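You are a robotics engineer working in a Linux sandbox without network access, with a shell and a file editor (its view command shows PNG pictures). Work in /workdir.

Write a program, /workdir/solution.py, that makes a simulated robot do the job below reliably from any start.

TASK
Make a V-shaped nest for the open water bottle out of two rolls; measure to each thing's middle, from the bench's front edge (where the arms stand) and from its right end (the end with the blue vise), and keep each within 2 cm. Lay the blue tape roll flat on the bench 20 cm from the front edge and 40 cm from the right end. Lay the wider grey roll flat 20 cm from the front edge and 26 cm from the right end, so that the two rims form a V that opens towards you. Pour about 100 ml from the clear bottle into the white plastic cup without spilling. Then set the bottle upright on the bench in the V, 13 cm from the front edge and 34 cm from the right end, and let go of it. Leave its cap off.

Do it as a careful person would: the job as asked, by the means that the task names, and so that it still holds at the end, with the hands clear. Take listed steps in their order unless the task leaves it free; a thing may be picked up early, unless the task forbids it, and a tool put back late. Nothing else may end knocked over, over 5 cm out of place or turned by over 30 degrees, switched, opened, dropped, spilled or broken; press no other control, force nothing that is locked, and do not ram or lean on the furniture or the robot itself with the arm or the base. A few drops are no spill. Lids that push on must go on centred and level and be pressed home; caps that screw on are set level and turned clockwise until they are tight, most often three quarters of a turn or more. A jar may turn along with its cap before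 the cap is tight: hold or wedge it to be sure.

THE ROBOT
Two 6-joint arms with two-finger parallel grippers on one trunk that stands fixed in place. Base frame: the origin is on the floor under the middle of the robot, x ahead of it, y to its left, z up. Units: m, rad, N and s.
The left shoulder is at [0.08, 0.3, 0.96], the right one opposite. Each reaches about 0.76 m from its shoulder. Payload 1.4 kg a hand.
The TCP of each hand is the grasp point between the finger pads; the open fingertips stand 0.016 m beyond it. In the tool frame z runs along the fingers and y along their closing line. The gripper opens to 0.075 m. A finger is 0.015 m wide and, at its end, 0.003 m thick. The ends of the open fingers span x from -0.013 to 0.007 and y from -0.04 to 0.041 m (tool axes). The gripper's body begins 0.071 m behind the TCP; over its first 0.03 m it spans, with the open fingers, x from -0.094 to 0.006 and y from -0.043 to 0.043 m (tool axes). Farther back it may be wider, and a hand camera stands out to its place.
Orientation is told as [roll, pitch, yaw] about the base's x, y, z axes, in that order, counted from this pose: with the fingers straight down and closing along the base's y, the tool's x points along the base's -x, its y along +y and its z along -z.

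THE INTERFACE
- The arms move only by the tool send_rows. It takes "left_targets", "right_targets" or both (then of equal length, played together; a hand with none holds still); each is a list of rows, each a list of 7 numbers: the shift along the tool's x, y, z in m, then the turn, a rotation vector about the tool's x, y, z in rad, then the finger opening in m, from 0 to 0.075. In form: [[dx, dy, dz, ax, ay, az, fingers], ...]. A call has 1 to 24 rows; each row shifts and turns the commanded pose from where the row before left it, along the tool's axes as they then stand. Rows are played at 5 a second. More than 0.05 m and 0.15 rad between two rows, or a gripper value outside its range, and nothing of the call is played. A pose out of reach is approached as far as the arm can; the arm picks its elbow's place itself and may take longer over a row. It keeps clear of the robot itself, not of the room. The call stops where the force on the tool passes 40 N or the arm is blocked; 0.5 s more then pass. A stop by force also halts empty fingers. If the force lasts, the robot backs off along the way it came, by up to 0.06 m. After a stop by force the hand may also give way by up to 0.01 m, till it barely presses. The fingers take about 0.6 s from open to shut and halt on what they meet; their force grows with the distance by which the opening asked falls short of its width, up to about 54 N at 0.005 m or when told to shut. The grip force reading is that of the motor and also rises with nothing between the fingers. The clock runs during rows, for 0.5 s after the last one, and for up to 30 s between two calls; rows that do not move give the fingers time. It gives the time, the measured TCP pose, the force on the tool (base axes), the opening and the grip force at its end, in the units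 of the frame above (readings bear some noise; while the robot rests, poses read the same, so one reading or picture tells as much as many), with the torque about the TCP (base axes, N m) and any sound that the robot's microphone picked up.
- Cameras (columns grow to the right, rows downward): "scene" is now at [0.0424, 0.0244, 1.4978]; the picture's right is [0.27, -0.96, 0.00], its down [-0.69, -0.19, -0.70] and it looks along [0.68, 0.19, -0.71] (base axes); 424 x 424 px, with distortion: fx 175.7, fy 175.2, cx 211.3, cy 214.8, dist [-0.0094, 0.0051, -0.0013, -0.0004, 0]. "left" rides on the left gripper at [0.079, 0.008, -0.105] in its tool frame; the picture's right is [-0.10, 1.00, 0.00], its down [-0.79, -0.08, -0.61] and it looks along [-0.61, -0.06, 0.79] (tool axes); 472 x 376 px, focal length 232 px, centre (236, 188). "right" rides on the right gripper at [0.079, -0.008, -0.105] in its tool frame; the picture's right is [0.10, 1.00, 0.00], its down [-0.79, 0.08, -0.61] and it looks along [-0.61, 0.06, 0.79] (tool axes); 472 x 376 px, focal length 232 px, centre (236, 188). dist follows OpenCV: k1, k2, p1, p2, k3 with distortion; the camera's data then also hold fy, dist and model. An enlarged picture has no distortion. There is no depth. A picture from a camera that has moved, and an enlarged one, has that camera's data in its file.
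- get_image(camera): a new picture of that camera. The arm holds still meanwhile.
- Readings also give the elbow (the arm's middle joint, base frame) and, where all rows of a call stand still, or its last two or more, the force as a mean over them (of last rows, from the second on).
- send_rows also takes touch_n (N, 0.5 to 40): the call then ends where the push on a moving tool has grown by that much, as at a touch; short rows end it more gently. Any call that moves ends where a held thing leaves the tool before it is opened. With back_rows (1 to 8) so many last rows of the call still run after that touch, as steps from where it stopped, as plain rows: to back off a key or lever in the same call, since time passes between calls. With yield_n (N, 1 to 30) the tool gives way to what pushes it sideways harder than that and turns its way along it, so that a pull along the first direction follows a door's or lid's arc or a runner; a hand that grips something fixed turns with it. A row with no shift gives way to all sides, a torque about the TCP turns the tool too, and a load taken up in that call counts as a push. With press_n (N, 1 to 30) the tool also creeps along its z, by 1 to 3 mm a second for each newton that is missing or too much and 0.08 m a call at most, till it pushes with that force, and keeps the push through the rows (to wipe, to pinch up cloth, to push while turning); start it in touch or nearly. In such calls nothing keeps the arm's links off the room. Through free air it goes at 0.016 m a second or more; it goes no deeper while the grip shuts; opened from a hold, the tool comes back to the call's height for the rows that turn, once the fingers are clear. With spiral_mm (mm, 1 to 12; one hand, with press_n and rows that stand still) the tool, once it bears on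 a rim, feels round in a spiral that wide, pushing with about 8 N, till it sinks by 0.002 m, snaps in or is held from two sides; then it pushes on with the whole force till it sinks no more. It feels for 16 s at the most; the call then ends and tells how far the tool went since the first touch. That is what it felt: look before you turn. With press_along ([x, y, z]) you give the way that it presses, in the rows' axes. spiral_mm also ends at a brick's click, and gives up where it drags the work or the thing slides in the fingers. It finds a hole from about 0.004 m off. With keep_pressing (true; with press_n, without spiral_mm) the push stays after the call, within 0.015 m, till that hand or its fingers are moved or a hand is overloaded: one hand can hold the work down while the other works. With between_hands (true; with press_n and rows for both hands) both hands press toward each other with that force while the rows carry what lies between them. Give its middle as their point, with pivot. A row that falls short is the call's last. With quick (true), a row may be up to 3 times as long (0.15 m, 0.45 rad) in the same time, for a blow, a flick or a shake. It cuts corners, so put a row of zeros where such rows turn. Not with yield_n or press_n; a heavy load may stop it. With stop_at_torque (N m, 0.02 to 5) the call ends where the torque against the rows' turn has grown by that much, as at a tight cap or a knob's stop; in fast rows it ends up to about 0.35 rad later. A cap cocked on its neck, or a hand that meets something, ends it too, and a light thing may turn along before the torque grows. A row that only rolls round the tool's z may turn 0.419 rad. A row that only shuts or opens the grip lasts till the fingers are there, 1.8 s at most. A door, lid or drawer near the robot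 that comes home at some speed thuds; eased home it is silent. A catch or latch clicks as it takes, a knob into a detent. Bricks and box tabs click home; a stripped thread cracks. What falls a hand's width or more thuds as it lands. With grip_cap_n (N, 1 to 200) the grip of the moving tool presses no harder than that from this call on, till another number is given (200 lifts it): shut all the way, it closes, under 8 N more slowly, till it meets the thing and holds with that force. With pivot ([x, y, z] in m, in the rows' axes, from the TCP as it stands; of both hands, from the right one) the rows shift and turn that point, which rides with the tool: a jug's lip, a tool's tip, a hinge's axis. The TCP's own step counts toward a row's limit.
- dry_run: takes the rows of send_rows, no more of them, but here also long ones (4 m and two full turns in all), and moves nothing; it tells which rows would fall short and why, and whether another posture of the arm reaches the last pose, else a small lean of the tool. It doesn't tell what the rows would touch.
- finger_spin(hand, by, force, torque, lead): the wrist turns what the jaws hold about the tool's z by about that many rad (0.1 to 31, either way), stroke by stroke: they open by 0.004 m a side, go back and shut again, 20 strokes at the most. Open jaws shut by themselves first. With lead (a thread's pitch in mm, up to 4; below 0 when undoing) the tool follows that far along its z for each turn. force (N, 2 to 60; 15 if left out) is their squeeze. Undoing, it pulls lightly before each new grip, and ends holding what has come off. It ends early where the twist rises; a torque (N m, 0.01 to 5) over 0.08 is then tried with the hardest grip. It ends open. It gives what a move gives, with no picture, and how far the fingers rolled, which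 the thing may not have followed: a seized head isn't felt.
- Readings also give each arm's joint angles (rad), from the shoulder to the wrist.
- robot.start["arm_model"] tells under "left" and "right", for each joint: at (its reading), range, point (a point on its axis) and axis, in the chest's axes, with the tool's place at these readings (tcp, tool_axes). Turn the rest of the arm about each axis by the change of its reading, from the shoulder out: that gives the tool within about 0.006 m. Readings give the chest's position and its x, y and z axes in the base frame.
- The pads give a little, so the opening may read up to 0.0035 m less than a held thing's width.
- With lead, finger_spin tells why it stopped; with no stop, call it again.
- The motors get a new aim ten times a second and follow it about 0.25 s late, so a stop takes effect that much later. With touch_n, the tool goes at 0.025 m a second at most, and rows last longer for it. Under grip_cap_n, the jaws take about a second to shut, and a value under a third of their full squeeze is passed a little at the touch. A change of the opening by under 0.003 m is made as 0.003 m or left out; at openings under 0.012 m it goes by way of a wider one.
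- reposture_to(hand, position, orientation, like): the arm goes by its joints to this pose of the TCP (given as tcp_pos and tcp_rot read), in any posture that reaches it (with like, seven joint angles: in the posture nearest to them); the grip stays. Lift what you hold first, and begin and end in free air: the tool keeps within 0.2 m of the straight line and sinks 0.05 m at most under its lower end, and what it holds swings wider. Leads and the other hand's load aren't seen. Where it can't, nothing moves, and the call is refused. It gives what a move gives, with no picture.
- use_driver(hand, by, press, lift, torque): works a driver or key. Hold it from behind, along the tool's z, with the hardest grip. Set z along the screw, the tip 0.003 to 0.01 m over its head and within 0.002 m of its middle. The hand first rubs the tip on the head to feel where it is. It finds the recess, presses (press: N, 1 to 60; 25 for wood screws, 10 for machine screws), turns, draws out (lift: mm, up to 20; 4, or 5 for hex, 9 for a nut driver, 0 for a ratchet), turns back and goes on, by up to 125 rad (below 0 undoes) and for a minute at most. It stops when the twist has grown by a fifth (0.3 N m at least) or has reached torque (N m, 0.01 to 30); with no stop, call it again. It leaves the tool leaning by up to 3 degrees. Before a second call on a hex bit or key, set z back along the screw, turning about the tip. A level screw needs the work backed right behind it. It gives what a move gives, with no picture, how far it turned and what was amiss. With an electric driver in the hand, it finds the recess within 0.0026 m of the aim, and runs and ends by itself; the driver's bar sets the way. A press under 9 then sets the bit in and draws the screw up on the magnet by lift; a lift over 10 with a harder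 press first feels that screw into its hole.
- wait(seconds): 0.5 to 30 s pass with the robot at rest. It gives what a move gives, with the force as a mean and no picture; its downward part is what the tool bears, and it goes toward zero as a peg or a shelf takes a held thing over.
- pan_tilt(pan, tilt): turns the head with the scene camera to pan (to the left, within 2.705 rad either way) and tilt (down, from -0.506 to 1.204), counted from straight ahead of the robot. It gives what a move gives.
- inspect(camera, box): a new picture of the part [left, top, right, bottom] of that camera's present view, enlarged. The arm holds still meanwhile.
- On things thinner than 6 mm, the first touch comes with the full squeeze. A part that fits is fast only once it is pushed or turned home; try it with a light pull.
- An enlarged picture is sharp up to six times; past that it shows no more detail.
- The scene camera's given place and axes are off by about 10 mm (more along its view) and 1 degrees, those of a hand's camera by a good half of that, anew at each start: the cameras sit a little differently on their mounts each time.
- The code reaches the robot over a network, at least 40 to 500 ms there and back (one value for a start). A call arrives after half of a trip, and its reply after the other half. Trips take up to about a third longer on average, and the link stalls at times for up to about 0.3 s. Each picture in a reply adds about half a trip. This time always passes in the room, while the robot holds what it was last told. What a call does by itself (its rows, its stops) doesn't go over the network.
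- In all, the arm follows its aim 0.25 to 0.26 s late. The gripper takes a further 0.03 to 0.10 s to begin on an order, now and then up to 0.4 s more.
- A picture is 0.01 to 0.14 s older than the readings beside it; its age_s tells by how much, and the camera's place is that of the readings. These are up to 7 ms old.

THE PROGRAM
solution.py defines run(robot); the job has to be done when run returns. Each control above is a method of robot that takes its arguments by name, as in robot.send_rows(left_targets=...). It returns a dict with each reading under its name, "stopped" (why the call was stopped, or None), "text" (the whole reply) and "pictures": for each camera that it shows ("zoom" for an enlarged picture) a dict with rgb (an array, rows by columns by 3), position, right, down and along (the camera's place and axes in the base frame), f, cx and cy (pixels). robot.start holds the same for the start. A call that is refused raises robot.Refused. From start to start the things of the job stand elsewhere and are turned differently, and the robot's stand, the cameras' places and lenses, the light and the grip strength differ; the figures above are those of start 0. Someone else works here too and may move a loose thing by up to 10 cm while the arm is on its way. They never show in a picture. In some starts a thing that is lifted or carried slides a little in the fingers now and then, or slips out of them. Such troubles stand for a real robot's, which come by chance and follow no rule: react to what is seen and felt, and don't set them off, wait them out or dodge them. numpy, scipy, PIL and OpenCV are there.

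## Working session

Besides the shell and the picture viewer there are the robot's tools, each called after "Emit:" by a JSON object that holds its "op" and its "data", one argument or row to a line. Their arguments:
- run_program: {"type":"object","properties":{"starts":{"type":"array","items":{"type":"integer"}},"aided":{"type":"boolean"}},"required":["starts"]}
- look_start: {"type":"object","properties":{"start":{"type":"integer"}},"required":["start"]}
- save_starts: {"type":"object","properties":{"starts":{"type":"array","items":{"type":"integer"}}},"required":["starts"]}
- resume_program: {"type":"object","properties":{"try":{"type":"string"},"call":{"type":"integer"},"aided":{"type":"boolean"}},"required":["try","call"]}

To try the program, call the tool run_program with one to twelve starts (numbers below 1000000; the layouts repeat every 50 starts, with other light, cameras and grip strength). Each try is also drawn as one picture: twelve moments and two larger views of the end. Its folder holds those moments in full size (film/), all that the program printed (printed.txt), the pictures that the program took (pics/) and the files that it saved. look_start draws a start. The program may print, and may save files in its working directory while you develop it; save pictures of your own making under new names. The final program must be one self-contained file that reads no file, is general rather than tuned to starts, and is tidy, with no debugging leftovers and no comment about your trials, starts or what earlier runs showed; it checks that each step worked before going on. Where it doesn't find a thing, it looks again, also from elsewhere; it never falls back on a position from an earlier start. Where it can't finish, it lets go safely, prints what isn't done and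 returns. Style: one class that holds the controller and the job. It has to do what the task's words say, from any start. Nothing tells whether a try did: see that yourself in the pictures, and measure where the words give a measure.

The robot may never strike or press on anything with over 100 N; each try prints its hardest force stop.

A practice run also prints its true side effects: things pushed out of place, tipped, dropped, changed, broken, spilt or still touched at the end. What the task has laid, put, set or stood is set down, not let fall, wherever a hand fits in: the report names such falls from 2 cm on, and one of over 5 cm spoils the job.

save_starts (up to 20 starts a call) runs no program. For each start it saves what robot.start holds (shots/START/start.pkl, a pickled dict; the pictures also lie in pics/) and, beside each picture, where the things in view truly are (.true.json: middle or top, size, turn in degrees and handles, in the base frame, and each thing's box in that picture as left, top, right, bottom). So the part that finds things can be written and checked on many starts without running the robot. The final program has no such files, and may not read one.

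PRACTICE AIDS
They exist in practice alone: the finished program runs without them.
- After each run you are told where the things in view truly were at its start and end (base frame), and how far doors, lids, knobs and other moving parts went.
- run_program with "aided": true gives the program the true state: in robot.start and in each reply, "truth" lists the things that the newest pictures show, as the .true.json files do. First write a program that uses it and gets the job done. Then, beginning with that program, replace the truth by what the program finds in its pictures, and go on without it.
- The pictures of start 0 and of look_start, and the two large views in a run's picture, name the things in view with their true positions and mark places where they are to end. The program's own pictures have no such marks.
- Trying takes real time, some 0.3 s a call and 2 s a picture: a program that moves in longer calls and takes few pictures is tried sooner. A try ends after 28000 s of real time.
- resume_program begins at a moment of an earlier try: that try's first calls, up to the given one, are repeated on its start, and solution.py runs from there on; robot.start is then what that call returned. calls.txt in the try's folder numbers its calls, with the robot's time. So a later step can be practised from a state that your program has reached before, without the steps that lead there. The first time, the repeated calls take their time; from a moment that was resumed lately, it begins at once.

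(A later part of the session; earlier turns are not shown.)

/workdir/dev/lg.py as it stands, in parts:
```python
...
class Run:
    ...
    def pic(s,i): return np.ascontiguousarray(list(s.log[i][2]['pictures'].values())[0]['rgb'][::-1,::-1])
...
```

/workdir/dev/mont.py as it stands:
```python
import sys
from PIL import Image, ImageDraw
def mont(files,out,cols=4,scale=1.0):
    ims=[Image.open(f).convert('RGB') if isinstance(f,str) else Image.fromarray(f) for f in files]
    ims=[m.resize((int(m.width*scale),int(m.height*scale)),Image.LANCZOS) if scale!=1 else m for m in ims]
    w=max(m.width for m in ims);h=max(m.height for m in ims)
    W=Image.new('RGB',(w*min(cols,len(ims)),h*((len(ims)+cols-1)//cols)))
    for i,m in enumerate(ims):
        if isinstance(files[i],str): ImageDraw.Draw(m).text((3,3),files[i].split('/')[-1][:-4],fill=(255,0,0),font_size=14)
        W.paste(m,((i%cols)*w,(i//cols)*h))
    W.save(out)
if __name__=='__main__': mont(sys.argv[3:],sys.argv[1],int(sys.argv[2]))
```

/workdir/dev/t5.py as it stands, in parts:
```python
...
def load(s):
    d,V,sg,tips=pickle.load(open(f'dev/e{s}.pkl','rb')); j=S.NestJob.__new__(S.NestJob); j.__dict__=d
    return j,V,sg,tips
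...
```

```bash
cd /workdir; cat src/d_plan.py
```

```text
    # ------------------------------------------------------------------ planning

    def measures(self, places):
        """The distances of base-frame places from the front edge and from the right end."""
        return (places - self.bench[:2]) @ self.about(EZ, self.bench[2])[:2, :2]

    def gaps(self, middles, radii, but=()):
        """How far the nearest of some balls is from the clutter and the things on the bench."""
        places, rise = middles[..., :2], middles[..., 2] - BENCH_Z
        aside = self.lookup(self.clutter, self.measures(places)[..., ::-1] / MAP_STEP)
        gap = np.hypot(aside, np.maximum(rise - CLUTTER_HEIGHT, 0))
        for name, place in self.place.items():
            if name not in but:
                aside = np.linalg.norm(places - place, axis=-1) - RADIUS[name]
                apart = np.hypot(np.maximum(aside, 0), np.maximum(rise - HEIGHT[name], 0))
                gap = np.minimum(gap, apart - 0.008 * (name == "bottle"))
        return (gap - radii).min(-1)

    def elbow_room(self, name, places, but=()):
        """How far a thing that stood at these places would be from all else, and from the edges."""
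        measures = self.measures(places)
        room = np.minimum(self.lookup(self.clutter, measures[..., ::-1] / MAP_STEP) + 0.01,
                          measures.min(-1) + RADIUS[name] / 2)
        for other, place in self.place.items():
            if other != name and other not in but:
                room = np.minimum(room, np.linalg.norm(places - place, axis=-1) - RADIUS[other])
        return room - RADIUS[name]

    @staticmethod
    def ease(joints):
        """How far a posture is from the joints' ends, from a straight arm and from a folded one."""
        return (np.minimum(joints - JOINT_MIN, JOINT_MAX - joints) - [0.06, 0.06, 0.15, 0.06, 0.06, 0.06]).min(-1)

    def airspace(self, hand, joints, others):
        """How far an empty hand is from the bench, all on it, the trunk and the other arm's postures."""
        middles, radii = self.arm_balls(hand, joints, OPEN)
        theirs, their_radii = self.arm_balls(OTHER[hand], np.atleast_2d(others), OPEN)
        apart = cKDTree(theirs.reshape(-1, 3)).query(middles, distance_upper_bound=0.25)[0] - their_radii.max()
        trunk = np.linalg.norm(middles[..., :2], axis=-1) - 0.17
        fixed = np.minimum(np.minimum(apart, trunk), middles[..., 2] - BENCH_Z)
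        return np.minimum(self.gaps(middles, radii), (fixed - radii).min(-1))

    def postures(self, hand, count):
        """The survey's postures, followed by random ones."""
        drawn = self.random.uniform([-0.5, -0.8, 0.5, -0.3, -1.3, -1.95], [1.1, 1.0, 2.3, 1.45, 1.3, 1.95], (count, 6))
        return np.vstack([SURVEY, drawn]) * ([-1, 1, 1, 1, -1, -1] if hand == "left" else 1)

    def route(self, hand, goal):
        """A posture by way of which an empty hand gets to the goal through free air."""
        start, other = self.aim[hand], self.aim[OTHER[hand]]
        middle = (start + goal) / 2
        vias = np.vstack([middle, self.postures(hand, 100), *[
            centre + self.random.normal(0, 0.25, (60, 6)) for centre in (start, middle, goal)]])
        vias = vias[self.ease(vias) > -0.1]
        paths = np.concatenate([np.linspace(start, vias, 12, axis=1), np.linspace(vias, goal, 12, axis=1)], 1)
        tcp = self.forward(hand, paths)[0]
        from_ends = [np.linalg.norm(tcp - tcp[:, end, None], axis=2) for end in (0, -1)]
        room = self.airspace(hand, paths, other)
        wanted = np.minimum(np.minimum(room[:, :1] + from_ends[0] / 5, room[:, -1:] + from_ends[1] / 5), 0.04)
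        lack = (wanted - room).max(1)
        if lack.min() > 0.02:
            raise RuntimeError("there is no free way for the %s hand" % hand)
        return vias[(np.linalg.norm(np.diff(paths, axis=1), axis=2).sum(1) + 300 * lack).argmin()]

    def station(self, hand, points, name, busy, steep=0.5, grip=None):
        """A posture whose camera sees the points past the other arm, which will pass the `busy`
        postures and end in the last one. `steep` is the least sine of the line of sight."""
        joints = np.vstack([self.aim[hand], self.postures(hand, 20000)])
        liking = np.full(len(joints), 1.0)
        liking[:1 + len(SURVEY)] = [1.5] + [1.4] * len(SURVEY)
        eyes, axes = self.camera_at(hand, joints, self.fault[hand])
        rays = points.mean(0) - eyes
        distance = np.linalg.norm(rays, axis=1)
        right, down, along = np.einsum("ni,nij->jn", rays, axes)
        keep = np.flatnonzero((np.abs(right) < 0.75 * along) & (-0.6 * along < down) & (down < -0.12 * along)
                              & (-rays[:, 2] > steep * distance) & (distance > 0.22))
        keep = keep[self.airspace(hand, joints[keep], busy) > 0.04]
        middles, radii = self.arm_balls(OTHER[hand], busy[-1], OPEN)
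        if grip:
            middles, radii = map(np.concatenate, zip((middles, radii), self.bottle_balls(grip, busy[-1])))
        scores = []
        for index in keep:
            sight = eyes[index] - points
            share = np.clip(((middles[:, None] - points) * sight).sum(2) / (sight ** 2).sum(1), 0, 1)
            clear = np.linalg.norm(points + share[..., None] * sight - middles[:, None], axis=2) > radii[:, None]
            seen = clear.all(0) & self.unhidden(eyes[index], points, (name, grip and grip.name))
            local = self.rays_to(self.landmarks, eyes[index]) @ axes[index]
            marks = (np.abs(local[:, :2]) < [1.0, 0.7] * local[:, 2:]).all(1).sum()
            scores.append(liking[index] * seen.mean() ** 2 * min(marks / 300, 1) / (distance[index] + 0.3))
        if not np.any(scores):
            raise RuntimeError("the %s camera gets no view of the %s" % (hand, name))
        return joints[keep[np.argmax(scores)]]

    def grips(self, name):
        """The ways to hold a thing, each with a cost."""
        hold = HOLDS[name]
        for hand, turn, side in product(HANDS, np.radians(range(-60, 61, 12)), (1, -1) if hold.wall else (0,)):
            for rank, pitch in enumerate(np.radians(hold.pitches)):
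                ahead = 0.015 * abs(side) * (np.tan(pitch) - 0.9)
                yield SimpleNamespace(name=name, hand=hand, turn=turn, pitch=pitch, origin=self.place[name],
                                      offset=np.array([ahead, side * hold.wall, hold.height]),
                                      cost=0.15 * rank + 0.8 * abs(turn))

    def holding(self, grip, places, lift=0.0, back=0.0, tilt=0.0):
        """The postures that hold a thing at these places, or stand back from that.

        The tool swings with the arm, save with the cup, which must not be turned. A tilt turns it
        about the level line through the TCP that points ahead."""
        places, lift, back = np.asarray(places), np.asarray(lift)[..., None], np.asarray(back)[..., None]
        level = self.about(EZ, self.heading(grip, places))
        tcp = self.raised(places) + level @ grip.offset + lift * EZ - back * level[..., 0]
        axes = level @ self.about(EX, tilt) @ self.attitude(0.0, grip.pitch)
        return self.joints_for(grip.hand, tcp, axes)

    @staticmethod
    def heading(grip, places):
        x, y = np.moveaxis((grip.origin if grip.name == "cup" else places) - BASE[grip.hand][:2], -1, 0)
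        return np.arctan2(y, x) + grip.turn

    def way_in(self, grip, place, count=7):
        """The postures from a stand-off to the hold."""
        steps = np.array(HOLDS[grip.name].way)
        back, lift = (np.interp(np.linspace(0, 2, count), range(3), part) for part in steps.T)
        return self.holding(grip, place, lift, back)

    def bottle_balls(self, grip, joints):
        """Balls that fill out the bottle in the hand."""
        tcp, axes = self.pose_at(grip.hand, joints)
        heights, radii = BOTTLE_BALLS.T
        local = (np.outer(heights, EZ) - grip.offset) @ self.attitude(0.0, grip.pitch)
        return tcp[..., None, :] + local @ np.swapaxes(axes, -1, -2), radii

    def strain(self, grip, joints, opening, but):
        """A cost for postures: it grows near things and near the joints' ends, and is infinite there."""
        room = self.gaps(*self.arm_balls(grip.hand, joints, opening), (grip.name, *but))
        ease = self.ease(joints)
        return np.where((room < ROOM) | (ease < 0), np.inf, np.exp((ROOM - room) / 0.008) * 2 + np.exp(-ease / 0.1))

    def carry_way(self, grip, start, goal, but=()):
        """Places that lead a held thing round the others, just above the bench, and their cost."""
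        if np.linalg.norm(goal - start) < 0.02:
            return np.array([start, goal]), 0.0
        corner = goal - 0.01 * np.floor(self.measures(goal) / 0.01)
        places = (corner + 0.01 * np.stack(np.indices((42, 92)), -1)).reshape(-1, 2)
        first, last = (np.linalg.norm(places - end, axis=1).argmin() for end in (start, goal))
        room = self.elbow_room(grip.name, places, but)
        from_ends = np.minimum(*(np.linalg.norm(places - end, axis=1) for end in (start, goal)))
        free = np.flatnonzero(room > np.minimum(from_ends / 2 - 0.008, ROOM))
        cost = np.full(len(places), np.inf)
        cost[free] = 1 + 8 * np.exp(-room[free] / 0.01) + self.strain(
            grip, self.holding(grip, places[free], LIFT), HOLDS[grip.name].width, but)
        free = np.flatnonzero(np.isfinite(cost))
        one, two = free[cKDTree(places[free]).query_pairs(0.023, output_type="ndarray").T]
        lengths = np.linalg.norm(places[one] - places[two], axis=1) * (cost[one] + cost[two]) / 2
        graph = sparse.csr_matrix((lengths, (one, two)), (len(places),) * 2)
        totals, before = csgraph.dijkstra(graph, False, last, True)
        if np.isinf(totals[first]):
            return None, np.inf
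        way = [start]
        node = before[first]
        while node >= 0:
            way.append(places[node])
            node = before[node]
        return np.array(way), totals[first]

    def plan_carry(self, name, goal, but=()):
        """The best grip and way to bring a thing to the goal, if the things in `but` were gone."""
        start, grips, plans = self.place[name], [], []
        if self.elbow_room(name, goal, but) < -0.002:
            return None
        for grip in self.grips(name):
            joints = np.vstack([self.way_in(grip, start), self.way_in(grip, goal)])
            if self.ease(joints).min() > 0:
                grip.cost += self.strain(grip, joints, HOLDS[name].opening, but).max()
                grips.append(grip)
        for grip in sorted(grips, key=lambda grip: grip.cost)[:12]:
            if np.isfinite(grip.cost) and len(plans) < 3:
                way, cost = self.carry_way(grip, start, goal, but)
                if way is not None:
                    passes = np.vstack([self.way_in(grip, start), self.holding(grip, way, LIFT),
                                        self.way_in(grip, goal)])
                    plans.append(SimpleNamespace(grip=grip, way=way, passes=passes, cost=grip.cost + cost))
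        return min(plans, key=lambda plan: plan.cost, default=None)

    def plan_pour(self, but=()):
        """The best grip and way to bring the bottle beside the cup and tilt it there."""
        start, options = self.place["bottle"], []
        for grip in self.grips("bottle"):
            way_in = self.way_in(grip, start)
            if self.ease(way_in).min() > 0:
                grip.cost += self.strain(grip, way_in, OPEN, but).max()
                for side, higher in product((1, -1), (0.0, 0.015, 0.03)):
                    joints = self.pouring(grip, side, higher, np.radians(range(0, 91, 5)))
                    room = self.gaps(*self.bottle_balls(grip, joints), ("bottle", *but)).min()
                    if room > 0.004 and self.elbow_room("bottle", self.pour_place(grip, side), but) > ROOM:
                        cost = self.strain(grip, joints, HOLDS["bottle"].width, but).max() + 40 * higher
                        options.append((grip.cost + cost + (side != SIDE[grip.hand]), grip, side, higher, joints))
        plans = []
        for cost, grip, side, higher, joints in sorted(options, key=lambda option: option[0])[:16]:
            way = self.carry_way(grip, start, self.pour_place(grip, side), but)[0] if np.isfinite(cost) else None
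            if way is not None:
                passes = np.vstack([self.way_in(grip, start), self.holding(grip, way, LIFT), joints])
                plans.append(SimpleNamespace(grip=grip, way=way, passes=passes, side=side, higher=higher, cost=cost,
                                             finishes=self.way_to_nest(grip, way[-1]) is not None))
                if plans[-1].finishes:
                    return plans[-1]
        return plans[0] if plans else None

    def way_to_nest(self, grip, start):
        """The way by which the bottle gets into the V without a change of grip, if there is one."""
        if np.isfinite(self.strain(grip, self.way_in(grip, self.final["bottle"]), OPEN, ()).max()):
            return self.carry_way(grip, start, self.final["bottle"])[0]
        return None

    def pour_place(self, grip, side):
        """Where the bottle is held to pour: square to the hand's heading, left of the cup for side 1."""
        place = self.place["cup"]
        for _ in range(5):
            place = self.place["cup"] + side * POUR_REACH * self.about(EZ, self.heading(grip, place))[:2, 1]
        return place

    def pouring(self, grip, side, higher, tilts):
        """The postures that tilt the bottle towards the cup."""
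        lift = higher + np.interp(np.degrees(tilts), (0, 8, 45, 70), (LIFT, 0.022, 0.02, 0.012))
        return self.holding(grip, self.pour_place(grip, side), lift, tilt=side * np.asarray(tilts))

    def plan_parking(self, name, plan):
        """A plan that takes a thing out of the way of another plan, and off the rolls' places."""
        grip, here = plan.grip, self.place[name]
        places = self.on_bench(np.stack(np.indices((17, 45)), -1).reshape(-1, 2) * 0.02 + 0.05)
        middles, radii = self.arm_balls(grip.hand, plan.passes, HOLDS[grip.name].opening)
        low = middles[..., 2] - radii < BENCH_Z + HEIGHT[name] + 0.03
        discs = [np.c_[middles[low, :2], np.broadcast_to(radii, low.shape)[low]],
                 np.c_[plan.way, np.full(len(plan.way), RADIUS[grip.name])]]
        discs += [[[*self.final[other], RADIUS[other]]] for other in THINGS if other != name]
        discs = np.vstack(discs)
        room = (np.linalg.norm(places[:, None] - discs[:, :2], axis=2) - discs[:, 2]).min(1) - RADIUS[name]
        room = np.minimum(room, self.elbow_room(name, places) + 0.01)
        cost = np.linalg.norm(places - here, axis=1) + 0.15 * np.exp(-(room - 0.025) / 0.02)
        cost[(room < 0.025) | (np.linalg.norm(places - here, axis=1) < 0.02)] = np.inf
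        for _ in range(10):
            best = cost.argmin()
            parking = np.isfinite(cost[best]) and self.plan_carry(name, places[best])
            if parking:
                return parking
            cost[np.linalg.norm(places - places[best], axis=1) < 0.05] = np.inf
        return None

    def arrange(self, fixed):
        """Share out the leeway: the final places, with the `fixed` things left where they are.

        Gives the places and the least slack that they leave to any limit or between two things."""
        anchors = np.array([self.cup_home if name == "cup" else self.goal(name) for name in THINGS])
        limits = np.array([self.cup_leeway if name == "cup" else TOLERANCE for name in THINGS])
        radii = np.array([RADIUS[name] for name in THINGS])
        loose = np.array([name not in fixed for name in THINGS])
        one, two = np.triu_indices(len(THINGS), 1)
        counts = np.concatenate([np.ones_like(loose), loose[one] | loose[two]])

        def laid_out(shifts):
            return np.where(loose[:, None], anchors + shifts.reshape(-1, 2) / 1000, [self.place[name] for name in THINGS])

        def slack(shifts):
            places = laid_out(shifts)
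            return np.concatenate([limits - np.linalg.norm(places - anchors, axis=1),
                                   np.linalg.norm(places[one] - places[two], axis=1) - radii[one] - radii[two]])[counts]

        def cost(shifts):
            return np.logaddexp.reduce(np.append(-slack(shifts) / 0.0015, -5.0)) + ((shifts / 1000 / np.repeat(limits, 2)) ** 2).sum() * 0.5

        tries = [minimize(cost, np.outer(limits * 800 * (limits > TOLERANCE), [np.cos(angle), np.sin(angle)]).ravel())
                 for angle in np.radians([0, 90, 180, 270])]
        best = min(tries, key=lambda result: result.fun).x
        return dict(zip(THINGS, laid_out(best))), slack(best).min()

    def goal(self, name):
        return self.on_bench(np.add(GOALS[name], [LIPPING, 0]))
```

```bash
cd /workdir; cat src/e_job.py src/f_pour.py dev/rec.py dev/build.sh dev/lg.py dev/sim.py dev/off.py
```

```text
    # ------------------------------------------------------------------ looking

    def survey(self):
        """Look at the bench with both hands; find the arms' faults, the bench and the things."""
        for height, pitch in ((0.93, 0.25), (1.12, 0.6)):
            self.play({hand: self.line(hand, [0.27, BASE[hand][1], height], self.attitude(0.0, pitch), 0.03)
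                       for hand in HANDS}, rest=0)
        views = []
        for index in range(len(SURVEY)):
            self.opening = dict.fromkeys(HANDS, OPEN if index < 3 else 0.0)
            self.play({hand: self.swing(hand, self.postures(hand, 0)[index], 0.04) for hand in HANDS}, rest=2)
            views += [self.photograph(hand) for hand in HANDS]
        tips = {hand: self.fingertips(views[first:6:2]) for first, hand in enumerate(HANDS)}
        sightings = self.track(views)
        self.adjust(views, sightings, (), [(max(0.7, 20 * 0.55 ** turn), 0) for turn in range(10)], tips)
        self.find_bench(views)
        found = self.find(views[2:], THINGS)
        misses = self.adjust(views, sightings, found, [(0.7, reach) for reach in (6, 5, 4, 3, 3, 2, 2)], tips)
        self.keep_fixed_landmarks(misses)
        self.map_clutter(views)
        self.surveyed = dict(self.fault)
        if len(found) < len(THINGS):
            self.look_again()
        self.cup_home = self.place["cup"]

    def find(self, views, names):
        """Search the whole work area for things; gives those that were found."""
        found = []
        for name in names:
            self.place.pop(name, None)
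        for name in names:
            place = self.search(name, views[::len(views) // 7 + 1], self.on_bench((0.2, 0.44)), (0.19, 0.42), 0.007)[0]
            place, score = self.search(name, views, place, 0.012, 0.002)
            if score > 0.3:
                self.place[name] = place
                found.append(name)
        return found

    def located_view(self, hand):
        """A picture whose camera's pose has been fitted to the landmarks."""
        view = self.photograph(hand)
        self.adjust([view], self.sightings_in([view]), (), [(slack, 0) for slack in (6, 3, 1.5, 0.7)])
        return view

    def look_again(self):
        """Find all things anew, from more and more postures."""
        views, known = [], dict(self.place)
        for indices in ((1, 2, 3), (0, 5), (6, 4)):
            for index, hand in product(indices, HANDS):
                posture = self.postures(hand, 0)[index]
                if self.airspace(hand, posture, self.aim[OTHER[hand]]) > 0.02:
                    self.opening[hand] = 0.0
                    self.travel(hand, posture)
                    views.append(self.located_view(hand))
            found = self.find(views, THINGS)
            self.adjust(views, self.sightings_in(views), found, [(0.7, reach) for reach in (4, 3, 2, 2)])
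            self.place = {**known, **self.place}
            if len(found) == len(THINGS):
                return
        raise LookupError("not found: " + ", ".join(name for name in THINGS if name not in found))

    def watch(self, hand, measured=()):
        """Check from this hand that all is where it should be, and measure some things closely."""
        view = self.located_view(hand)
        for name in THINGS:
            outline = self.outline(name, self.place[name], view.eye, 24)
            if name == getattr(self.held, "name", None) and name not in measured:
                continue
            if self.agreement(view, *outline, (name,))[1].mean() > 0.4:
                place, score = self.search(name, [view], self.place[name], 0.016, 0.002)
                elsewhere, rival = self.search(name, [view], self.place[name], 0.12, 0.004)
                note("watch", hand, name, score, rival, place - self.place[name])
                if score < 0.2 or rival > score + 0.1:
                    raise RuntimeError("the %s is not where it was" % name)
                if name in measured or np.linalg.norm(place - self.place[name]) > 0.005:
                    self.place[name] = place
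                    view.close_ups[name] = self.close_up(view, name)
        self.adjust([view], self.sightings_in([view]), list(view.close_ups), [(0.7, reach) for reach in (3, 2, 1.5, 1)])
        return view

    def sight(self, grip):
        """Tell from the hand's own camera just where the hand is against the thing before it."""
        view = self.located_view(grip.hand)
        sightings = self.sightings_in([view])
        before = self.place[grip.name]
        self.adjust([view], sightings, [grip.name], [(0.7, reach) for reach in (12, 9, 6, 4, 3, 2)])
        fit, seen = self.agreement(view, *self.outline(grip.name, self.place[grip.name], view.eye, 48), (grip.name,))
        note("sight", grip.name, len(sightings[0]), fit.sum() / max(seen.sum(), 1), seen.mean(), self.place[grip.name] - before,
             self.pose_at(grip.hand, view.joints + view.play)[0] - self.pose_at(grip.hand, view.joints)[0])
        self.fault[grip.hand] = self.fault[grip.hand] + np.pad(view.play, (0, 9))

    # ------------------------------------------------------------------ handling

    def post_watcher(self, plan, name, place, busy):
        hand = OTHER[plan.grip.hand]
        points = self.outline(name, place, BASE[hand] + EZ, 16)[0]
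        self.opening[hand] = 0.0
        self.travel(hand, self.station(hand, points, name, np.vstack([self.aim[plan.grip.hand], busy])))

    def pick_up(self, plan):
        grip, hold = plan.grip, HOLDS[plan.grip.name]
        hand, name = grip.hand, grip.name
        self.opening[hand] = hold.opening
        self.travel(hand, self.way_in(grip, self.place[name])[0])
        self.settle(hand, 0.003)
        self.watch(OTHER[hand])
        self.sight(grip)
        path = self.way_in(grip, self.place[name], 13)
        self.play({hand: path[:7]})
        self.settle(hand, 0.0015)
        self.creep(hand, path[7:], 2)
        self.held = grip
        self.set_jaws(hand, 0.0, grip_cap_n=hold.force)
        self.check_grip()
        self.play({hand: self.holding(grip, self.place[name], np.linspace(0, LIFT, 5))}, hold.weight)
        self.settle(hand, 0.003)
        self.check_grip()

    def check_grip(self):
        width = self.reading[self.held.hand + "_gripper_width"]
        note("width", width)
        if not 0.5 * HOLDS[self.held.name].width < width < HOLDS[self.held.name].width + 0.007:
            raise RuntimeError("the %s is not in the grip" % self.held.name)

    def carry(self, way, short=0.0):
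        """Carry the held thing along the way, up to `short` before its end; gives where it is then."""
        run = np.cumsum(np.linalg.norm(np.diff(way, axis=0, prepend=way[:1]), axis=1))
        length = max(run[-1] - short, 0.0)
        left = np.linspace(1, 0, int(length / 0.009) + 3)[1:] ** 1.3
        places = np.transpose([np.interp(length * (1 - left), run, part) for part in way.T])
        self.creep(self.held.hand, self.holding(self.held, places, LIFT))
        self.check_grip()
        return places[-1]

    def lower(self, spot):
        """Stand the held thing on the bench, and let the bench take its weight."""
        grip = self.held
        self.play({grip.hand: self.holding(grip, spot, [0.008, 0.005])})
        self.settle(grip.hand, 0.001)
        self.play({grip.hand: self.holding(grip, spot, [0.003, 0.001, 0.0])}, rest=0)
        self.play({grip.hand: self.holding(grip, spot, [-0.001, -0.002, -0.003])}, 0.0)

    def put_down(self, way, within):
        """Carry the held thing to the end of the way, set it down till it is right, and let go."""
        grip, goal = self.held, way[-1]
        spot = self.carry(way, max(0.0, 0.008 - self.elbow_room(grip.name, goal)))
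        self.place[grip.name] = spot
        for attempt in range(5):
            self.lower(spot)
            near = [name for name in THINGS if np.linalg.norm(self.place[name] - goal) < RADIUS[name] + RADIUS[grip.name] + 0.01]
            self.watch(OTHER[grip.hand], near)
            miss = goal - self.place[grip.name]
            note("miss", miss, within)
            if np.linalg.norm(miss) < within or attempt == 4:
                break
            self.play({grip.hand: self.holding(grip, spot, [0.0, 0.004, 0.008])}, HOLDS[grip.name].weight)
            spot, self.place[grip.name] = spot + miss, goal
        self.let_go(spot)
        self.watch(OTHER[grip.hand], near)

    def let_go(self, spot):
        grip = self.held
        self.set_jaws(grip.hand, HOLDS[grip.name].opening)
        self.held = None
        path = self.way_in(grip, spot, 13)[::-1]
        self.creep(grip.hand, path[1:7], 2)
        self.play({grip.hand: path[7:]})
        self.fault = dict(self.surveyed)

    def clear_off(self, hand):
        """Take a hand up and out of the other's way."""
        self.travel(hand, self.postures(hand, 0)[0])

    def move(self, plan, within):
        grip = plan.grip
        note("move", grip.name, grip.hand, np.degrees([grip.turn, grip.pitch]), grip.offset[1], self.measures(plan.way[[0, -1]]).ravel(), plan.cost)
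        self.post_watcher(plan, grip.name, plan.way[-1], plan.passes[:-6])
        self.pick_up(plan)
        self.put_down(plan.way, within)

    # ------------------------------------------------------------------ the job

    def share_out(self):
        """Settle the final places; gives the things that may stay, and the slack there is."""
        self.final, slack = self.arrange(())
        if slack < 0:
            self.cup_leeway += 0.02
            return self.share_out()
        stay = []
        for name in THINGS if self.poured else THINGS[:3]:
            final, left = self.arrange([*stay, name])
            if left > (min(0.006, slack - 0.001) if name == "cup" and "tape" not in stay else min(0.003, slack / 4)):
                self.final = final
                stay.append(name)
        return stay, slack

    def with_way_made(self, planner, blockers):
        """The plan itself, or else a plan that takes something out of its way."""
        for count in range(len(blockers) + 1):
            for but in combinations(blockers, count):
                plan = planner(but)
                if plan and not but:
                    return plan
                for blocker in but if plan else ():
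                    parking = self.plan_parking(blocker, plan)
                    if parking:
                        return parking
        return None

    def with_cup_placed(self, planner, *arguments):
        """What a planner would give if the cup stood in its final place."""
        now, self.place["cup"] = self.place["cup"], self.final["cup"]
        plan = planner(*arguments)
        self.place["cup"] = now
        return plan

    def next_plan(self, stay):
        """The next move: the task's steps in their order, with the cup shifted as they need it."""
        def bring(name):
            blockers = [other for other in ("bottle", "cup", "grey") if other != name and (other == "cup" or other not in stay)]
            return self.with_way_made(partial(self.plan_carry, name, self.final[name]), blockers)

        if "tape" not in stay:
            cup_first = ("cup" not in stay and not self.plan_carry("tape", self.final["tape"], ("bottle",))
                         and self.with_cup_placed(self.plan_carry, "tape", self.final["tape"], ("bottle",)))
            return cup_first and bring("cup") or bring("tape")
        if "grey" not in stay:
            return bring("grey")
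        if self.poured:
            return "bottle" not in stay and bring("bottle") or "cup" not in stay and bring("cup")
        cup_first = "cup" not in stay and getattr(self.with_cup_placed(self.plan_pour), "finishes", False)
        return cup_first and bring("cup") or self.plan_pour() or "cup" not in stay and bring("cup")

    def water_level(self, empty, close):
        """The height of the water line on the cup's far wall, against a picture of the empty cup."""
        toward = self.place["cup"] - empty.eye[:2]
        angles = np.arctan2(toward[1], toward[0]) + np.linspace(-0.8, 0.8, 41)
        heights = np.arange(CUP_FLOOR - 0.004, 0.06, 0.00025)
        wall = np.stack([np.cos(angles), np.sin(angles), 0 * angles], -1) * CUP_INSIDE
        pixels = np.float32(self.project(empty, self.raised(self.place["cup"]) + wall + heights[:, None, None] * EZ))
        before, now = (np.log(cv2.remap(view.image, pixels, None, cv2.INTER_LINEAR) + 10) for view in (empty, close))
        change = np.median(now - before, axis=1)
        tint = change[:, 1:].mean(1) - change[:, 0]
        step = -ndimage.gaussian_filter1d(tint, 2, order=1) * 5
        note("level", heights[step.argmax()], step.max())
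        return heights[step.argmax()] if step.max() > 0.012 else CUP_FLOOR

    def tilt_to(self, plan, start, end, pace=2.5):
        tilts = np.linspace(start, end, int(abs(end - start) / pace) + 2)[1:]
        self.creep(plan.grip.hand, self.pouring(plan.grip, plan.side, plan.higher, np.radians(tilts)), 6)

    def pour(self, plan):
        """Tilt the bottle step by step while the other hand watches the water rise in the cup."""
        grip = plan.grip
        hand, watcher = grip.hand, OTHER[grip.hand]
        note("pour", hand, np.degrees([grip.turn, grip.pitch]), plan.side, plan.higher, plan.finishes)
        floor = self.raised(self.place["cup"] + 0.036 * np.array([np.cos(np.arange(12) * np.pi / 6), np.sin(np.arange(12) * np.pi / 6)]).T, 0.03)
        self.opening[watcher] = 0.0
        self.travel(watcher, self.station(watcher, floor, "cup", np.vstack([self.aim[hand], plan.passes]), 0.8, grip))
        self.pick_up(plan)
        self.carry(plan.way)
        self.watch(watcher, ["cup"])
        tilt = 50.0
        self.tilt_to(plan, 0.0, tilt)
        self.settle(hand, 0.002)
        view = self.watch(watcher, ["cup"])
        empty = view.close_ups["cup"]
        self.robot.get_image(camera=hand)
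        while self.poured < POUR_ML - 7 and tilt < 92:
            step = np.clip((POUR_ML - self.poured) / 35, 0.4, 2.5)
            self.tilt_to(plan, tilt, tilt + step)
            self.correct(hand)
            tilt += step
            self.reading = self.robot.wait(seconds=1.5)
            level = self.water_level(empty, self.close_up(view, "cup"))
            self.poured = 1e6 * np.pi * CUP_INSIDE ** 2 * (level - CUP_FLOOR)
            note("tilt", tilt, self.poured)
        self.tilt_to(plan, tilt, 0.0, 4)
        self.water_level(empty, self.close_up(view, "cup"))
        self.poured = max(self.poured, 1)
        self.place["bottle"] = plan.way[-1]
        self.share_out()
        way = self.way_to_nest(grip, plan.way[-1])
        if way is None:
            way = plan.way[-1:]
        self.post_watcher(plan, "bottle", way[-1], self.holding(grip, way, LIFT))
        self.put_down(way, 0.003)

    def work(self):
        self.survey()
        note("places", {name: self.measures(place) - [LIPPING, 0] for name, place in self.place.items()})
        for _ in range(12):
            stay, slack = self.share_out()
            if len(stay) == len(THINGS):
                break
            plan = self.next_plan(stay)
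            if not plan:
                raise LookupError("no way was found to go on")
            if self.airspace(plan.grip.hand, self.aim[plan.grip.hand], self.aim[OTHER[plan.grip.hand]]) < 0.02:
                self.clear_off(plan.grip.hand)
            if hasattr(plan, "side"):
                self.pour(plan)
            else:
                exact = np.linalg.norm(plan.way[-1] - self.final[plan.grip.name]) < 0.001
                self.move(plan, np.clip(slack / 2, 0.0007, 0.003) if exact else 0.008)
        for hand in HANDS:
            self.clear_off(hand)
        note("places", {name: self.measures(place) - [LIPPING, 0] for name, place in self.place.items()})


# ---- dev recorder
import pickle as _pk, traceback as _tb, copy as _cp
_R=[None]; _QUIET=("watch","width","level","tilt")
def _f(a):
    if isinstance(a,dict): return ' '.join('%s=%s'%(k,_f(v)) for k,v in a.items())
    if isinstance(a,np.ndarray): return str((a*1000).round(1).tolist() if np.abs(a).max()<1 else a.round(1).tolist()).replace(' ','')
    return '%.4g'%a if isinstance(a,(float,np.floating)) else str(a)
def note(*a):
    t='%d %s'%(len(_R[0].log)-1,' '.join(map(_f,a))); _R[0].notes.append(t)
class _Rec:
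    def __init__(s, r): s.r=r; s.start=r.start; s.Refused=r.Refused; s.log=[('start',{},r.start)]; s.notes=[]; s.job=None; s.states={}
    def __getattr__(s, n):
        def f(**k):
            a=getattr(s.r,n)(**k); s.log.append((n,k,a))
            j=s.job; s.states[len(s.log)-1]=_cp.deepcopy({x:getattr(j,x,None) for x in ('aim','command','trim','load','fault','place','held','bench','final','poured')})
            return a
        return f
def run(robot):
    r=_R[0]=_Rec(robot); job=r.job=NestJob(r)
    try: job.work()
    except Exception: print(''.join(_tb.format_exc().splitlines(True)[-7:]))
    finally:
        _pk.dump((r.log,r.notes),open('log.pkl','wb')); open('notes.txt','w').write('\n'.join(r.notes)+'\n')
        _pk.dump((r.states,{k:v for k,v in job.__dict__.items() if k!='robot'}),open('state.pkl','wb'))
cd /workdir; cat src/*.py dev/rec.py > solution.py; python -c "import ast;ast.parse(open('solution.py').read())"; wc -l solution.py
from off import *
import sys
NAMES={"painter's tape roll":'tape','edge banding roll':'grey','water bottle':'bottle','empty mixing cup':'cup'}
class Run:
    def __init__(s,run):
        s.dir=run if '/' in run else glob.glob('/workdir/runs/%s_start%s'%tuple(run.split(':')))[0]
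        s.log,s.notes=pickle.load(open(s.dir+'/log.pkl','rb')); s.states,d=pickle.load(open(s.dir+'/state.pkl','rb'))
        s.j=S.NestJob.__new__(S.NestJob); s.j.__dict__=d; s.start=s.log[0][2]
    def at(s,i):
        s.j.__dict__.update({k:v for k,v in pickle.loads(pickle.dumps(s.states[i])).items()}); s.j.reading=[a for n,k,a in s.log[:i+1] if 'left_tcp_pos' in a][-1]; s.j.robot=s; s.i=i; return s.j
    def get_image(s,camera): return s.log[s.i][2]
    def inspect(s,camera,box): s.i+=1; return s.log[s.i][2]
    def view(s,i):
        j=s.at(i); S.note=lambda *a:None; v=j.located_view(s.log[i][1]['camera']); v.rgb=s.log[i][2]['pictures'][v.hand]['rgb']; return j,v
    def truth(s,i): return {NAMES[t['name']]:t for t in (s.log[i][2].get('truth') or []) if t['name'] in NAMES}
    def pic(s,i): return np.ascontiguousarray(list(s.log[i][2]['pictures'].values())[0]['rgb'][::-1,::-1])
    def show(s,a,b):
        for i in range(a,min(b+1,len(s.log))):
            n,k,r=s.log[i]; j=s.at(i)
            if n in('send_rows','wait'):
                hs=[h for h in S.HANDS if h+'_targets' in k] or ([j.held.hand] if j.held else [])
                for h in hs:
                    p,A=j.pose_at(h,j.joints(h)); pa,Aa=j.pose_at(h,j.aim[h])
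                    print(i,'%.1f'%r['clock'],h[0],len(k.get(h+'_targets',[])),'tcp',(np.append(j.measures(p[:2])-[.004,0],p[2]-.86)*1e3).round().astype(int),'err',((p-pa)*1e3).round(1),np.degrees(j.joints(h)-j.aim[h]).round(1),'w %.4f'%r[h+'_gripper_width'],'F',r[h+'_force'],r['stopped'] or '',r.get('sound') or '')
            else: print(i,n,k.get('camera'),{n:(t['centre'],t['tilt']) for n,t in s.truth(i).items()})
if __name__=='__main__': Run(sys.argv[1]).show(int(sys.argv[2]),int(sys.argv[3]))
# offline plan check on true layouts
from off import *
S.note=lambda *a:None
def make(s):
    d,V,sg,tips=pickle.load(open('dev/e100.pkl','rb')); r=Fake('runs/010_start100'); j=S.NestJob(r); T=truth(s); j.landmarks=d['landmarks']
    j.bench=np.append(T.pop('corner')-[.004,0],0); j.place={n:T[n]+[.0023*(n=='cup'),0] for n in S.THINGS}; j.cup_home=j.place['cup']
    m=np.stack(np.indices(S.MAP_SHAPE),-1)*S.MAP_STEP; occ=np.zeros(S.MAP_SHAPE,bool)
    for u0,u1,v0,v1 in((.275,.5,.68,1),(.09,.175,.79,1),(.2,.28,.72,.80),(.26,.36,0,.17),(.42,.5,.34,.52)): occ|=(m[...,0]>=u0)&(m[...,0]<=u1)&(m[...,1]>=v0)&(m[...,1]<=v1)
    for n in S.THINGS: occ&=np.linalg.norm(j.on_bench(m)-j.place[n],axis=-1)>S.RADIUS[n]+.025
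    j.clutter=S.ndimage.distance_transform_edt(~occ)*S.MAP_STEP
    return j
def run(s):
    j=make(s); t=time.time(); o=[]
    for it in range(10):
        stay,slack=j.share_out()
        if it==0: o.append('slack %.1f'%(slack*1e3))
        if len(stay)==4: break
        p=j.next_plan(stay)
        if not p: o.append('FAIL '+str(stay)); break
        g=p.grip; pour=hasattr(p,'side')
        o.append('%s%s %s t%d p%d s%d %s c%.1f'%('POUR'*pour,g.name,g.hand[0],round(np.degrees(g.turn)),round(np.degrees(g.pitch)),p.side if pour else np.sign(g.offset[1]),(j.measures(p.way[-1])*1e3-[4,0]).round().astype(int).tolist(),p.cost)+(' h%d'%(p.higher*1e3) if pour else ''))
        j.place[g.name]=p.way[-1]
        if pour:
            j.poured=100; j.share_out()
            way=j.carry_way(g,p.way[-1],j.final['bottle'])[0]
            if way is not None and np.isfinite(j.strain(g,j.way_in(g,way[-1]),S.OPEN,()).max()): j.place['bottle']=way[-1]; o.append('->%s'%(j.measures(way[-1])*1e3-[4,0]).round().astype(int).tolist())
    return '%d (%.0fs) '%(s,time.time()-t)+' | '.join(o)
if __name__=='__main__':
    from multiprocessing import Pool
    with Pool(2) as P:
        for l in P.imap(run,[int(a) for a in sys.argv[1:]] or range(50)): print(l,flush=True)
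import sys,glob,pickle,time,types; sys.path.insert(0,'/workdir/dev')
import numpy as np, cv2
from ov import truth; from mont import mont
np.set_printoptions(precision=3,suppress=True,linewidth=200)
S=types.ModuleType('S'); exec(compile(''.join(open(f).read() for f in sorted(glob.glob('/workdir/src/*.py'))),'src','exec'),S.__dict__)
class Fake:
    def __init__(s,run): s.log,s.notes=pickle.load(open(run+'/log.pkl','rb')); s.start=s.log[0][2]; s.cur=None
    def get_image(s,camera): return s.cur
def views_of(run,n=None):
    r=Fake(run); j=S.NestJob(r); V=[]
    for name,k,a in r.log[1:]:
        if 'left_tcp_pos' in a: j.reading=a
        if name=='get_image':
            r.cur=a; V.append(j.photograph(k['camera'])); V[-1].rgb=a['pictures'][k['camera']]['rgb']
            if len(V)==n: break
    return j,V
def overlay(j,v,k=2,names=None,crop=None,mask=True):
    im=cv2.resize(v.rgb,None,fx=k,fy=k,interpolation=cv2.INTER_CUBIC)
    if mask:
        m=cv2.resize(v.free.astype(np.uint8),None,fx=k,fy=k,interpolation=cv2.INTER_NEAREST)==0; im[m,1]=im[m,1]//2+60
    P=[j.outline(n,j.place[n],v.eye,48)[0] for n in (names or j.place)]+[j.raised(j.on_bench(np.outer(np.arange(0,.9,.015),e))) for e in np.eye(2)]
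    for u in j.project(v,np.vstack(P)):
        if abs(u).max()<2000: cv2.circle(im,tuple(int(round(x)) for x in (u+.5)*k-.5),1,(255,0,0),-1)
    if crop:
        c=((j.project(v,j.raised(j.place[crop[0]],S.HEIGHT[crop[0]]/2))+.5)*k).astype(int); h=crop[1]; im=np.pad(im,((2*h,2*h),(2*h,2*h),(0,0))); c=np.clip(c,-h,None); im=im[c[1]+h:c[1]+3*h,c[0]+h:c[0]+3*h]
    return np.ascontiguousarray(im[::-1,::-1])
STARTS=[100,101,102,103,104,105,106,108,109,111]
```

View /workdir/start0/pics/000_scene.png

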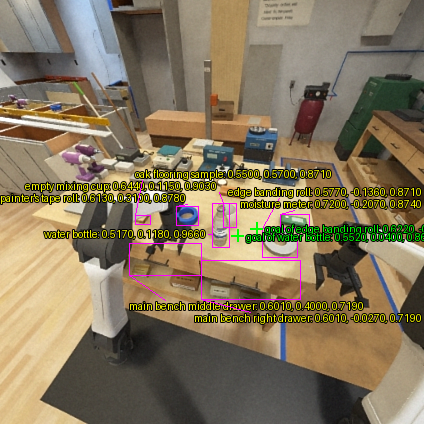

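```bash
cd /workdir; cat runs/011_start1/notes.txt | cut -c1-150; cat runs/011_start25/notes.txt | cut -c1-150; ls runs; python - <<'E'
import json,glob
for t in json.load(open(glob.glob('shots/0/pics/*scene*.true.json')[0])): print(t) if isinstance(t,dict) and any(k in t['name'] for k in('cup','bottle','roll','cap')) else None
E
```

```text
23 places tape=[189.7,650.5] grey=[151.2,126.4] cup=[215.4,497.7] bottle=[61.9,580.4]
23 move bottle left [0.0,73.0] 0 [65.9,580.4,50.0,750.0] 0.4685
28 watch right tape 0.858 0.8513 [2.0,-2.0]
28 watch right cup 0.6686 0.6577 [-4.0,-2.0]
28 watch right bottle 0.7787 0.7744 [-2.0,-2.0]
29 sight bottle 28 0.477 0.8235 [0.1,-1.3] [-1.4,0.1,-3.1]
39 width 0.0624
40 width 0.0624
46 width 0.0624
55 watch right tape 0.8592 0.8528 [0.0,-6.0]
56 watch right cup 0.6498 0.6498 [-4.0,-4.0]
57 watch right bottle 0.5706 0.5706 [-6.0,-6.0]
58 miss [3.5,2.9] 0.008
64 watch right tape 0.8609 0.8609 [0.0,0.0]
64 watch right cup 0.6505 0.6453 [-2.0,0.0]
64 watch right bottle 0.6578 0.6482 [0.0,-2.0]
65 move tape left [-12.0,42.0] -0.047 [194.9,648.7,207.3,390.0] 0.9188
70 watch right tape 0.7983 0.7949 [-2.0,2.0]
70 watch right grey 0.8852 0.8852 [0.0,0.0]
70 watch right cup 0.6197 0.6195 [2.0,2.0]
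70 watch right bottle 0.5292 0.5146 [-2.0,-4.0]
71 sight tape 14 0.9374 1 [-3.6,1.2] [-0.3,-0.3,-0.4]
76 width 0.0221
79 width 0.0221
92 width 0.0221
102 watch right grey 0.8765 0.8765 [0.0,0.0]
102 watch right cup 0.4662 0.4662 [4.0,0.0]
103 watch right bottle 0.5833 0.5833 [0.0,4.0]
103 miss [0.0,0.0] 0.003
109 watch right tape 0.8775 0.868 [2.0,-2.0]
110 watch right grey 0.876 0.876 [0.0,0.0]
110 watch right bottle 0.617 0.5938 [-4.0,-2.0]
110 move grey right [-12.0,40.0] -0.049 [155.2,126.4,204.8,252.8] 0.5576
115 watch left tape 0.939 0.9266 [-6.0,-4.0]
116 watch left grey 0.8413 0.8136 [-2.0,-2.0]
117 sight grey 12 0.8654 1 [-2.9,-0.0] [-0.8,-0.8,0.6]
124 width 0
23 places tape=[215.9,661.2] grey=[177.5,142.5] cup=[240.4,432.8] bottle=[54.3,396.2]
23 move cup left [0.0,64.0] 0.0395 [244.4,432.8,279.4,457.5] 0.7217
28 watch right cup 0.7116 0.678 [-2.0,0.0]
29 sight cup 35 0.7291 0.6735 [-5.2,-3.7] [0.7,0.4,-5.6]
36 width 0.0152
002_start1
005_start0
006_start0
006_start3
006_start4
007_start25
008_start25
009_start25
010_start100
010_start101
010_start102
010_start103
010_start104
010_start105
010_start106
010_start107
010_start108
010_start109
010_start110
010_start111
011_start1
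011_start25
```

```bash
cd /workdir; cat dev/ov.py | head -20; python dev/lg.py 011:1 110 126; cat > dev/t13.py <<'E'
from lg import *
R=Run('011:1'); ims=[]
for i in (29,71,117):
    ims.append(cv2.resize(R.pic(i),None,fx=1.4,fy=1.4))
R2=Run('011:25'); ims.append(cv2.resize(R2.pic(29),None,fx=1.4,fy=1.4))
cv2.imwrite('/tmp/a.png',np.vstack([np.hstack(ims[:2]),np.hstack(ims[2:])])[...,::-1])
E
python dev/t13.py
```

```text
import sys; sys.path.insert(0,'/workdir/dev')
from mont import *; import pickle,json,numpy as np,cv2
from kin import *
def truth(s):
    T={}
    for c in ['scene','left','right']:
        for t in json.load(open(f'/workdir/shots/{s%50}/pics/000_{c}.true.json'))['things']: T[t['name']]=t
    d=T['main bench right drawer']['centre']
    return dict(tape=np.array(T["painter's tape roll"]['centre'][:2]),grey=np.array(T['edge banding roll']['centre'][:2]),bottle=np.array(T['water bottle']['centre'][:2]),cup=np.array(T['empty mixing cup']['centre'][:2]),corner=np.array([d[0]-0.179,d[1]-0.273]))
def cam(p): return np.array(p['position']),np.array([p['right'],p['down'],p['along']]).T
def proj(p,X,pose=None):
    o,R=pose or cam(p); c=(X-o)@R
    return np.c_[p['f']*c[:,0]/c[:,2]+p['cx'],p['f']*c[:,1]/c[:,2]+p['cy']],c[:,2]
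def circ(c,r,z,n=60):
    a=np.linspace(0,2*np.pi,n); return np.c_[c[0]+r*np.cos(a),c[1]+r*np.sin(a),np.full(n,z)]
def curves(T):
    x,y=T['corner']; t=np.linspace(0,1,60)
    return [circ(T['tape'],.056,.896),circ(T['tape'],.038,.896),circ(T['grey'],.07,.882),circ(T['grey'],.028,.882),circ(T['cup'],.041,.945),circ(T['bottle'],.032,.87),circ(T['bottle'],.013,1.073),np.c_[x+0*t,y+t*1.2,.86+0*t],np.c_[x+t*.9,y+0*t,.86+0*t]]
def draw(p,C,pose=None,k=2,flip=True):
    im=cv2.resize(p['rgb'],None,fx=k,fy=k,interpolation=cv2.INTER_CUBIC)
110 inspect right {'tape': ([0.627, 0.039, 0.878], 0), 'grey': ([0.573, -0.222, 0.871], 0), 'bottle': ([0.465, 0.399, 0.966], 0), 'cup': ([0.635, 0.147, 0.903], 0)}
111 185.3 l 3 tcp [104 365 135] err [-0.5 -0.5 -5.6] [ 0.   0.4  0.2 -0.1 -0.3 -0.2] w 0.0003 F [6.6, -4.9, 1.3]  
112 187.1 l 5 tcp [ 57 369 191] err [ 0.4  0.9 -5.9] [ 0.3  0.4  0.3  0.2 -0.6 -0.2] w 0.0003 F [4.0, -3.2, 1.5]  
113 190.3 r 11 tcp [ 76  55 252] err [-2.   1.8 -3.2] [ 0.4 -0.5  1.2 -0.5 -0.4  0.1] w 0.0694 F [-3.6, 1.3, -0.6]  
114 192.6 r 8 tcp [105  78  84] err [-2.1 -1.5 -0.3] [-0.  -0.6  0.9 -0.5 -0.4 -0. ] w 0.0694 F [1.4, -0.8, 2.1]  
115 get_image left {'tape': ([0.627, 0.039, 0.878], 0), 'grey': ([0.573, -0.222, 0.871], 0), 'bottle': ([0.465, 0.399, 0.966], 0), 'cup': ([0.635, 0.147, 0.903], 0)}
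116 inspect left {'tape': ([0.627, 0.039, 0.878], 0), 'grey': ([0.573, -0.222, 0.871], 0), 'bottle': ([0.465, 0.399, 0.966], 0), 'cup': ([0.635, 0.147, 0.903], 0)}
117 get_image right {'tape': ([0.627, 0.039, 0.878], 0), 'grey': ([0.573, -0.222, 0.871], 0), 'bottle': ([0.465, 0.399, 0.966], 0), 'cup': ([0.635, 0.147, 0.903], 0)}
118 197.1 r 8 tcp [144  78  76] err [-0.4  0.3  1.6] [ 0.2 -0.2 -0.1  0.2 -0.4  0. ] w 0.0694 F [-6.3, -0.3, -1.4]  
119 198.2 r 2 tcp [145  78  76] err [0.  0.3 1.7] [ 0.  -0.1 -0.3  0.3  0.1 -0.1] w 0.0694 F [-0.6, 0.8, 0.9]  
120 199.4 r 2 tcp [145  78  75] err [-0.1  0.2  1.4] [-0.  -0.1 -0.2  0.2  0.1 -0.1] w 0.0694 F [-1.3, 1.3, 1.4]  
121 200.8 r 3 tcp [145  77  54] err [ 0.7 -0.3 -1.5] [-0.1  0.2  0.1 -0.3  0.1 -0.1] w 0.0694 F [0.5, 1.6, 1.5]  
122 202.1 r 3 tcp [145  77  39] err [ 0.9 -0.   2. ] [-0.  -0.2  0.1 -0.3  0.1 -0.1] w 0.0694 F [-0.2, 0.2, 2.0]  
123 203.5 r 3 tcp [154  77  38] err [ 9.7 -0.3 19.1] [ 0.  -1.5 -0.3 -1.7 -0.4 -0.1] w 0.0694 F [-0.1, 0.0, 5.2]  
124 207.1 r 6 tcp [156  77  38] err [11.5 -0.9 19. ] [-0.  -1.4 -0.4 -2.2 -0.5 -0.2] w 0.0000 F [-1.9, 0.3, 5.1]  
```

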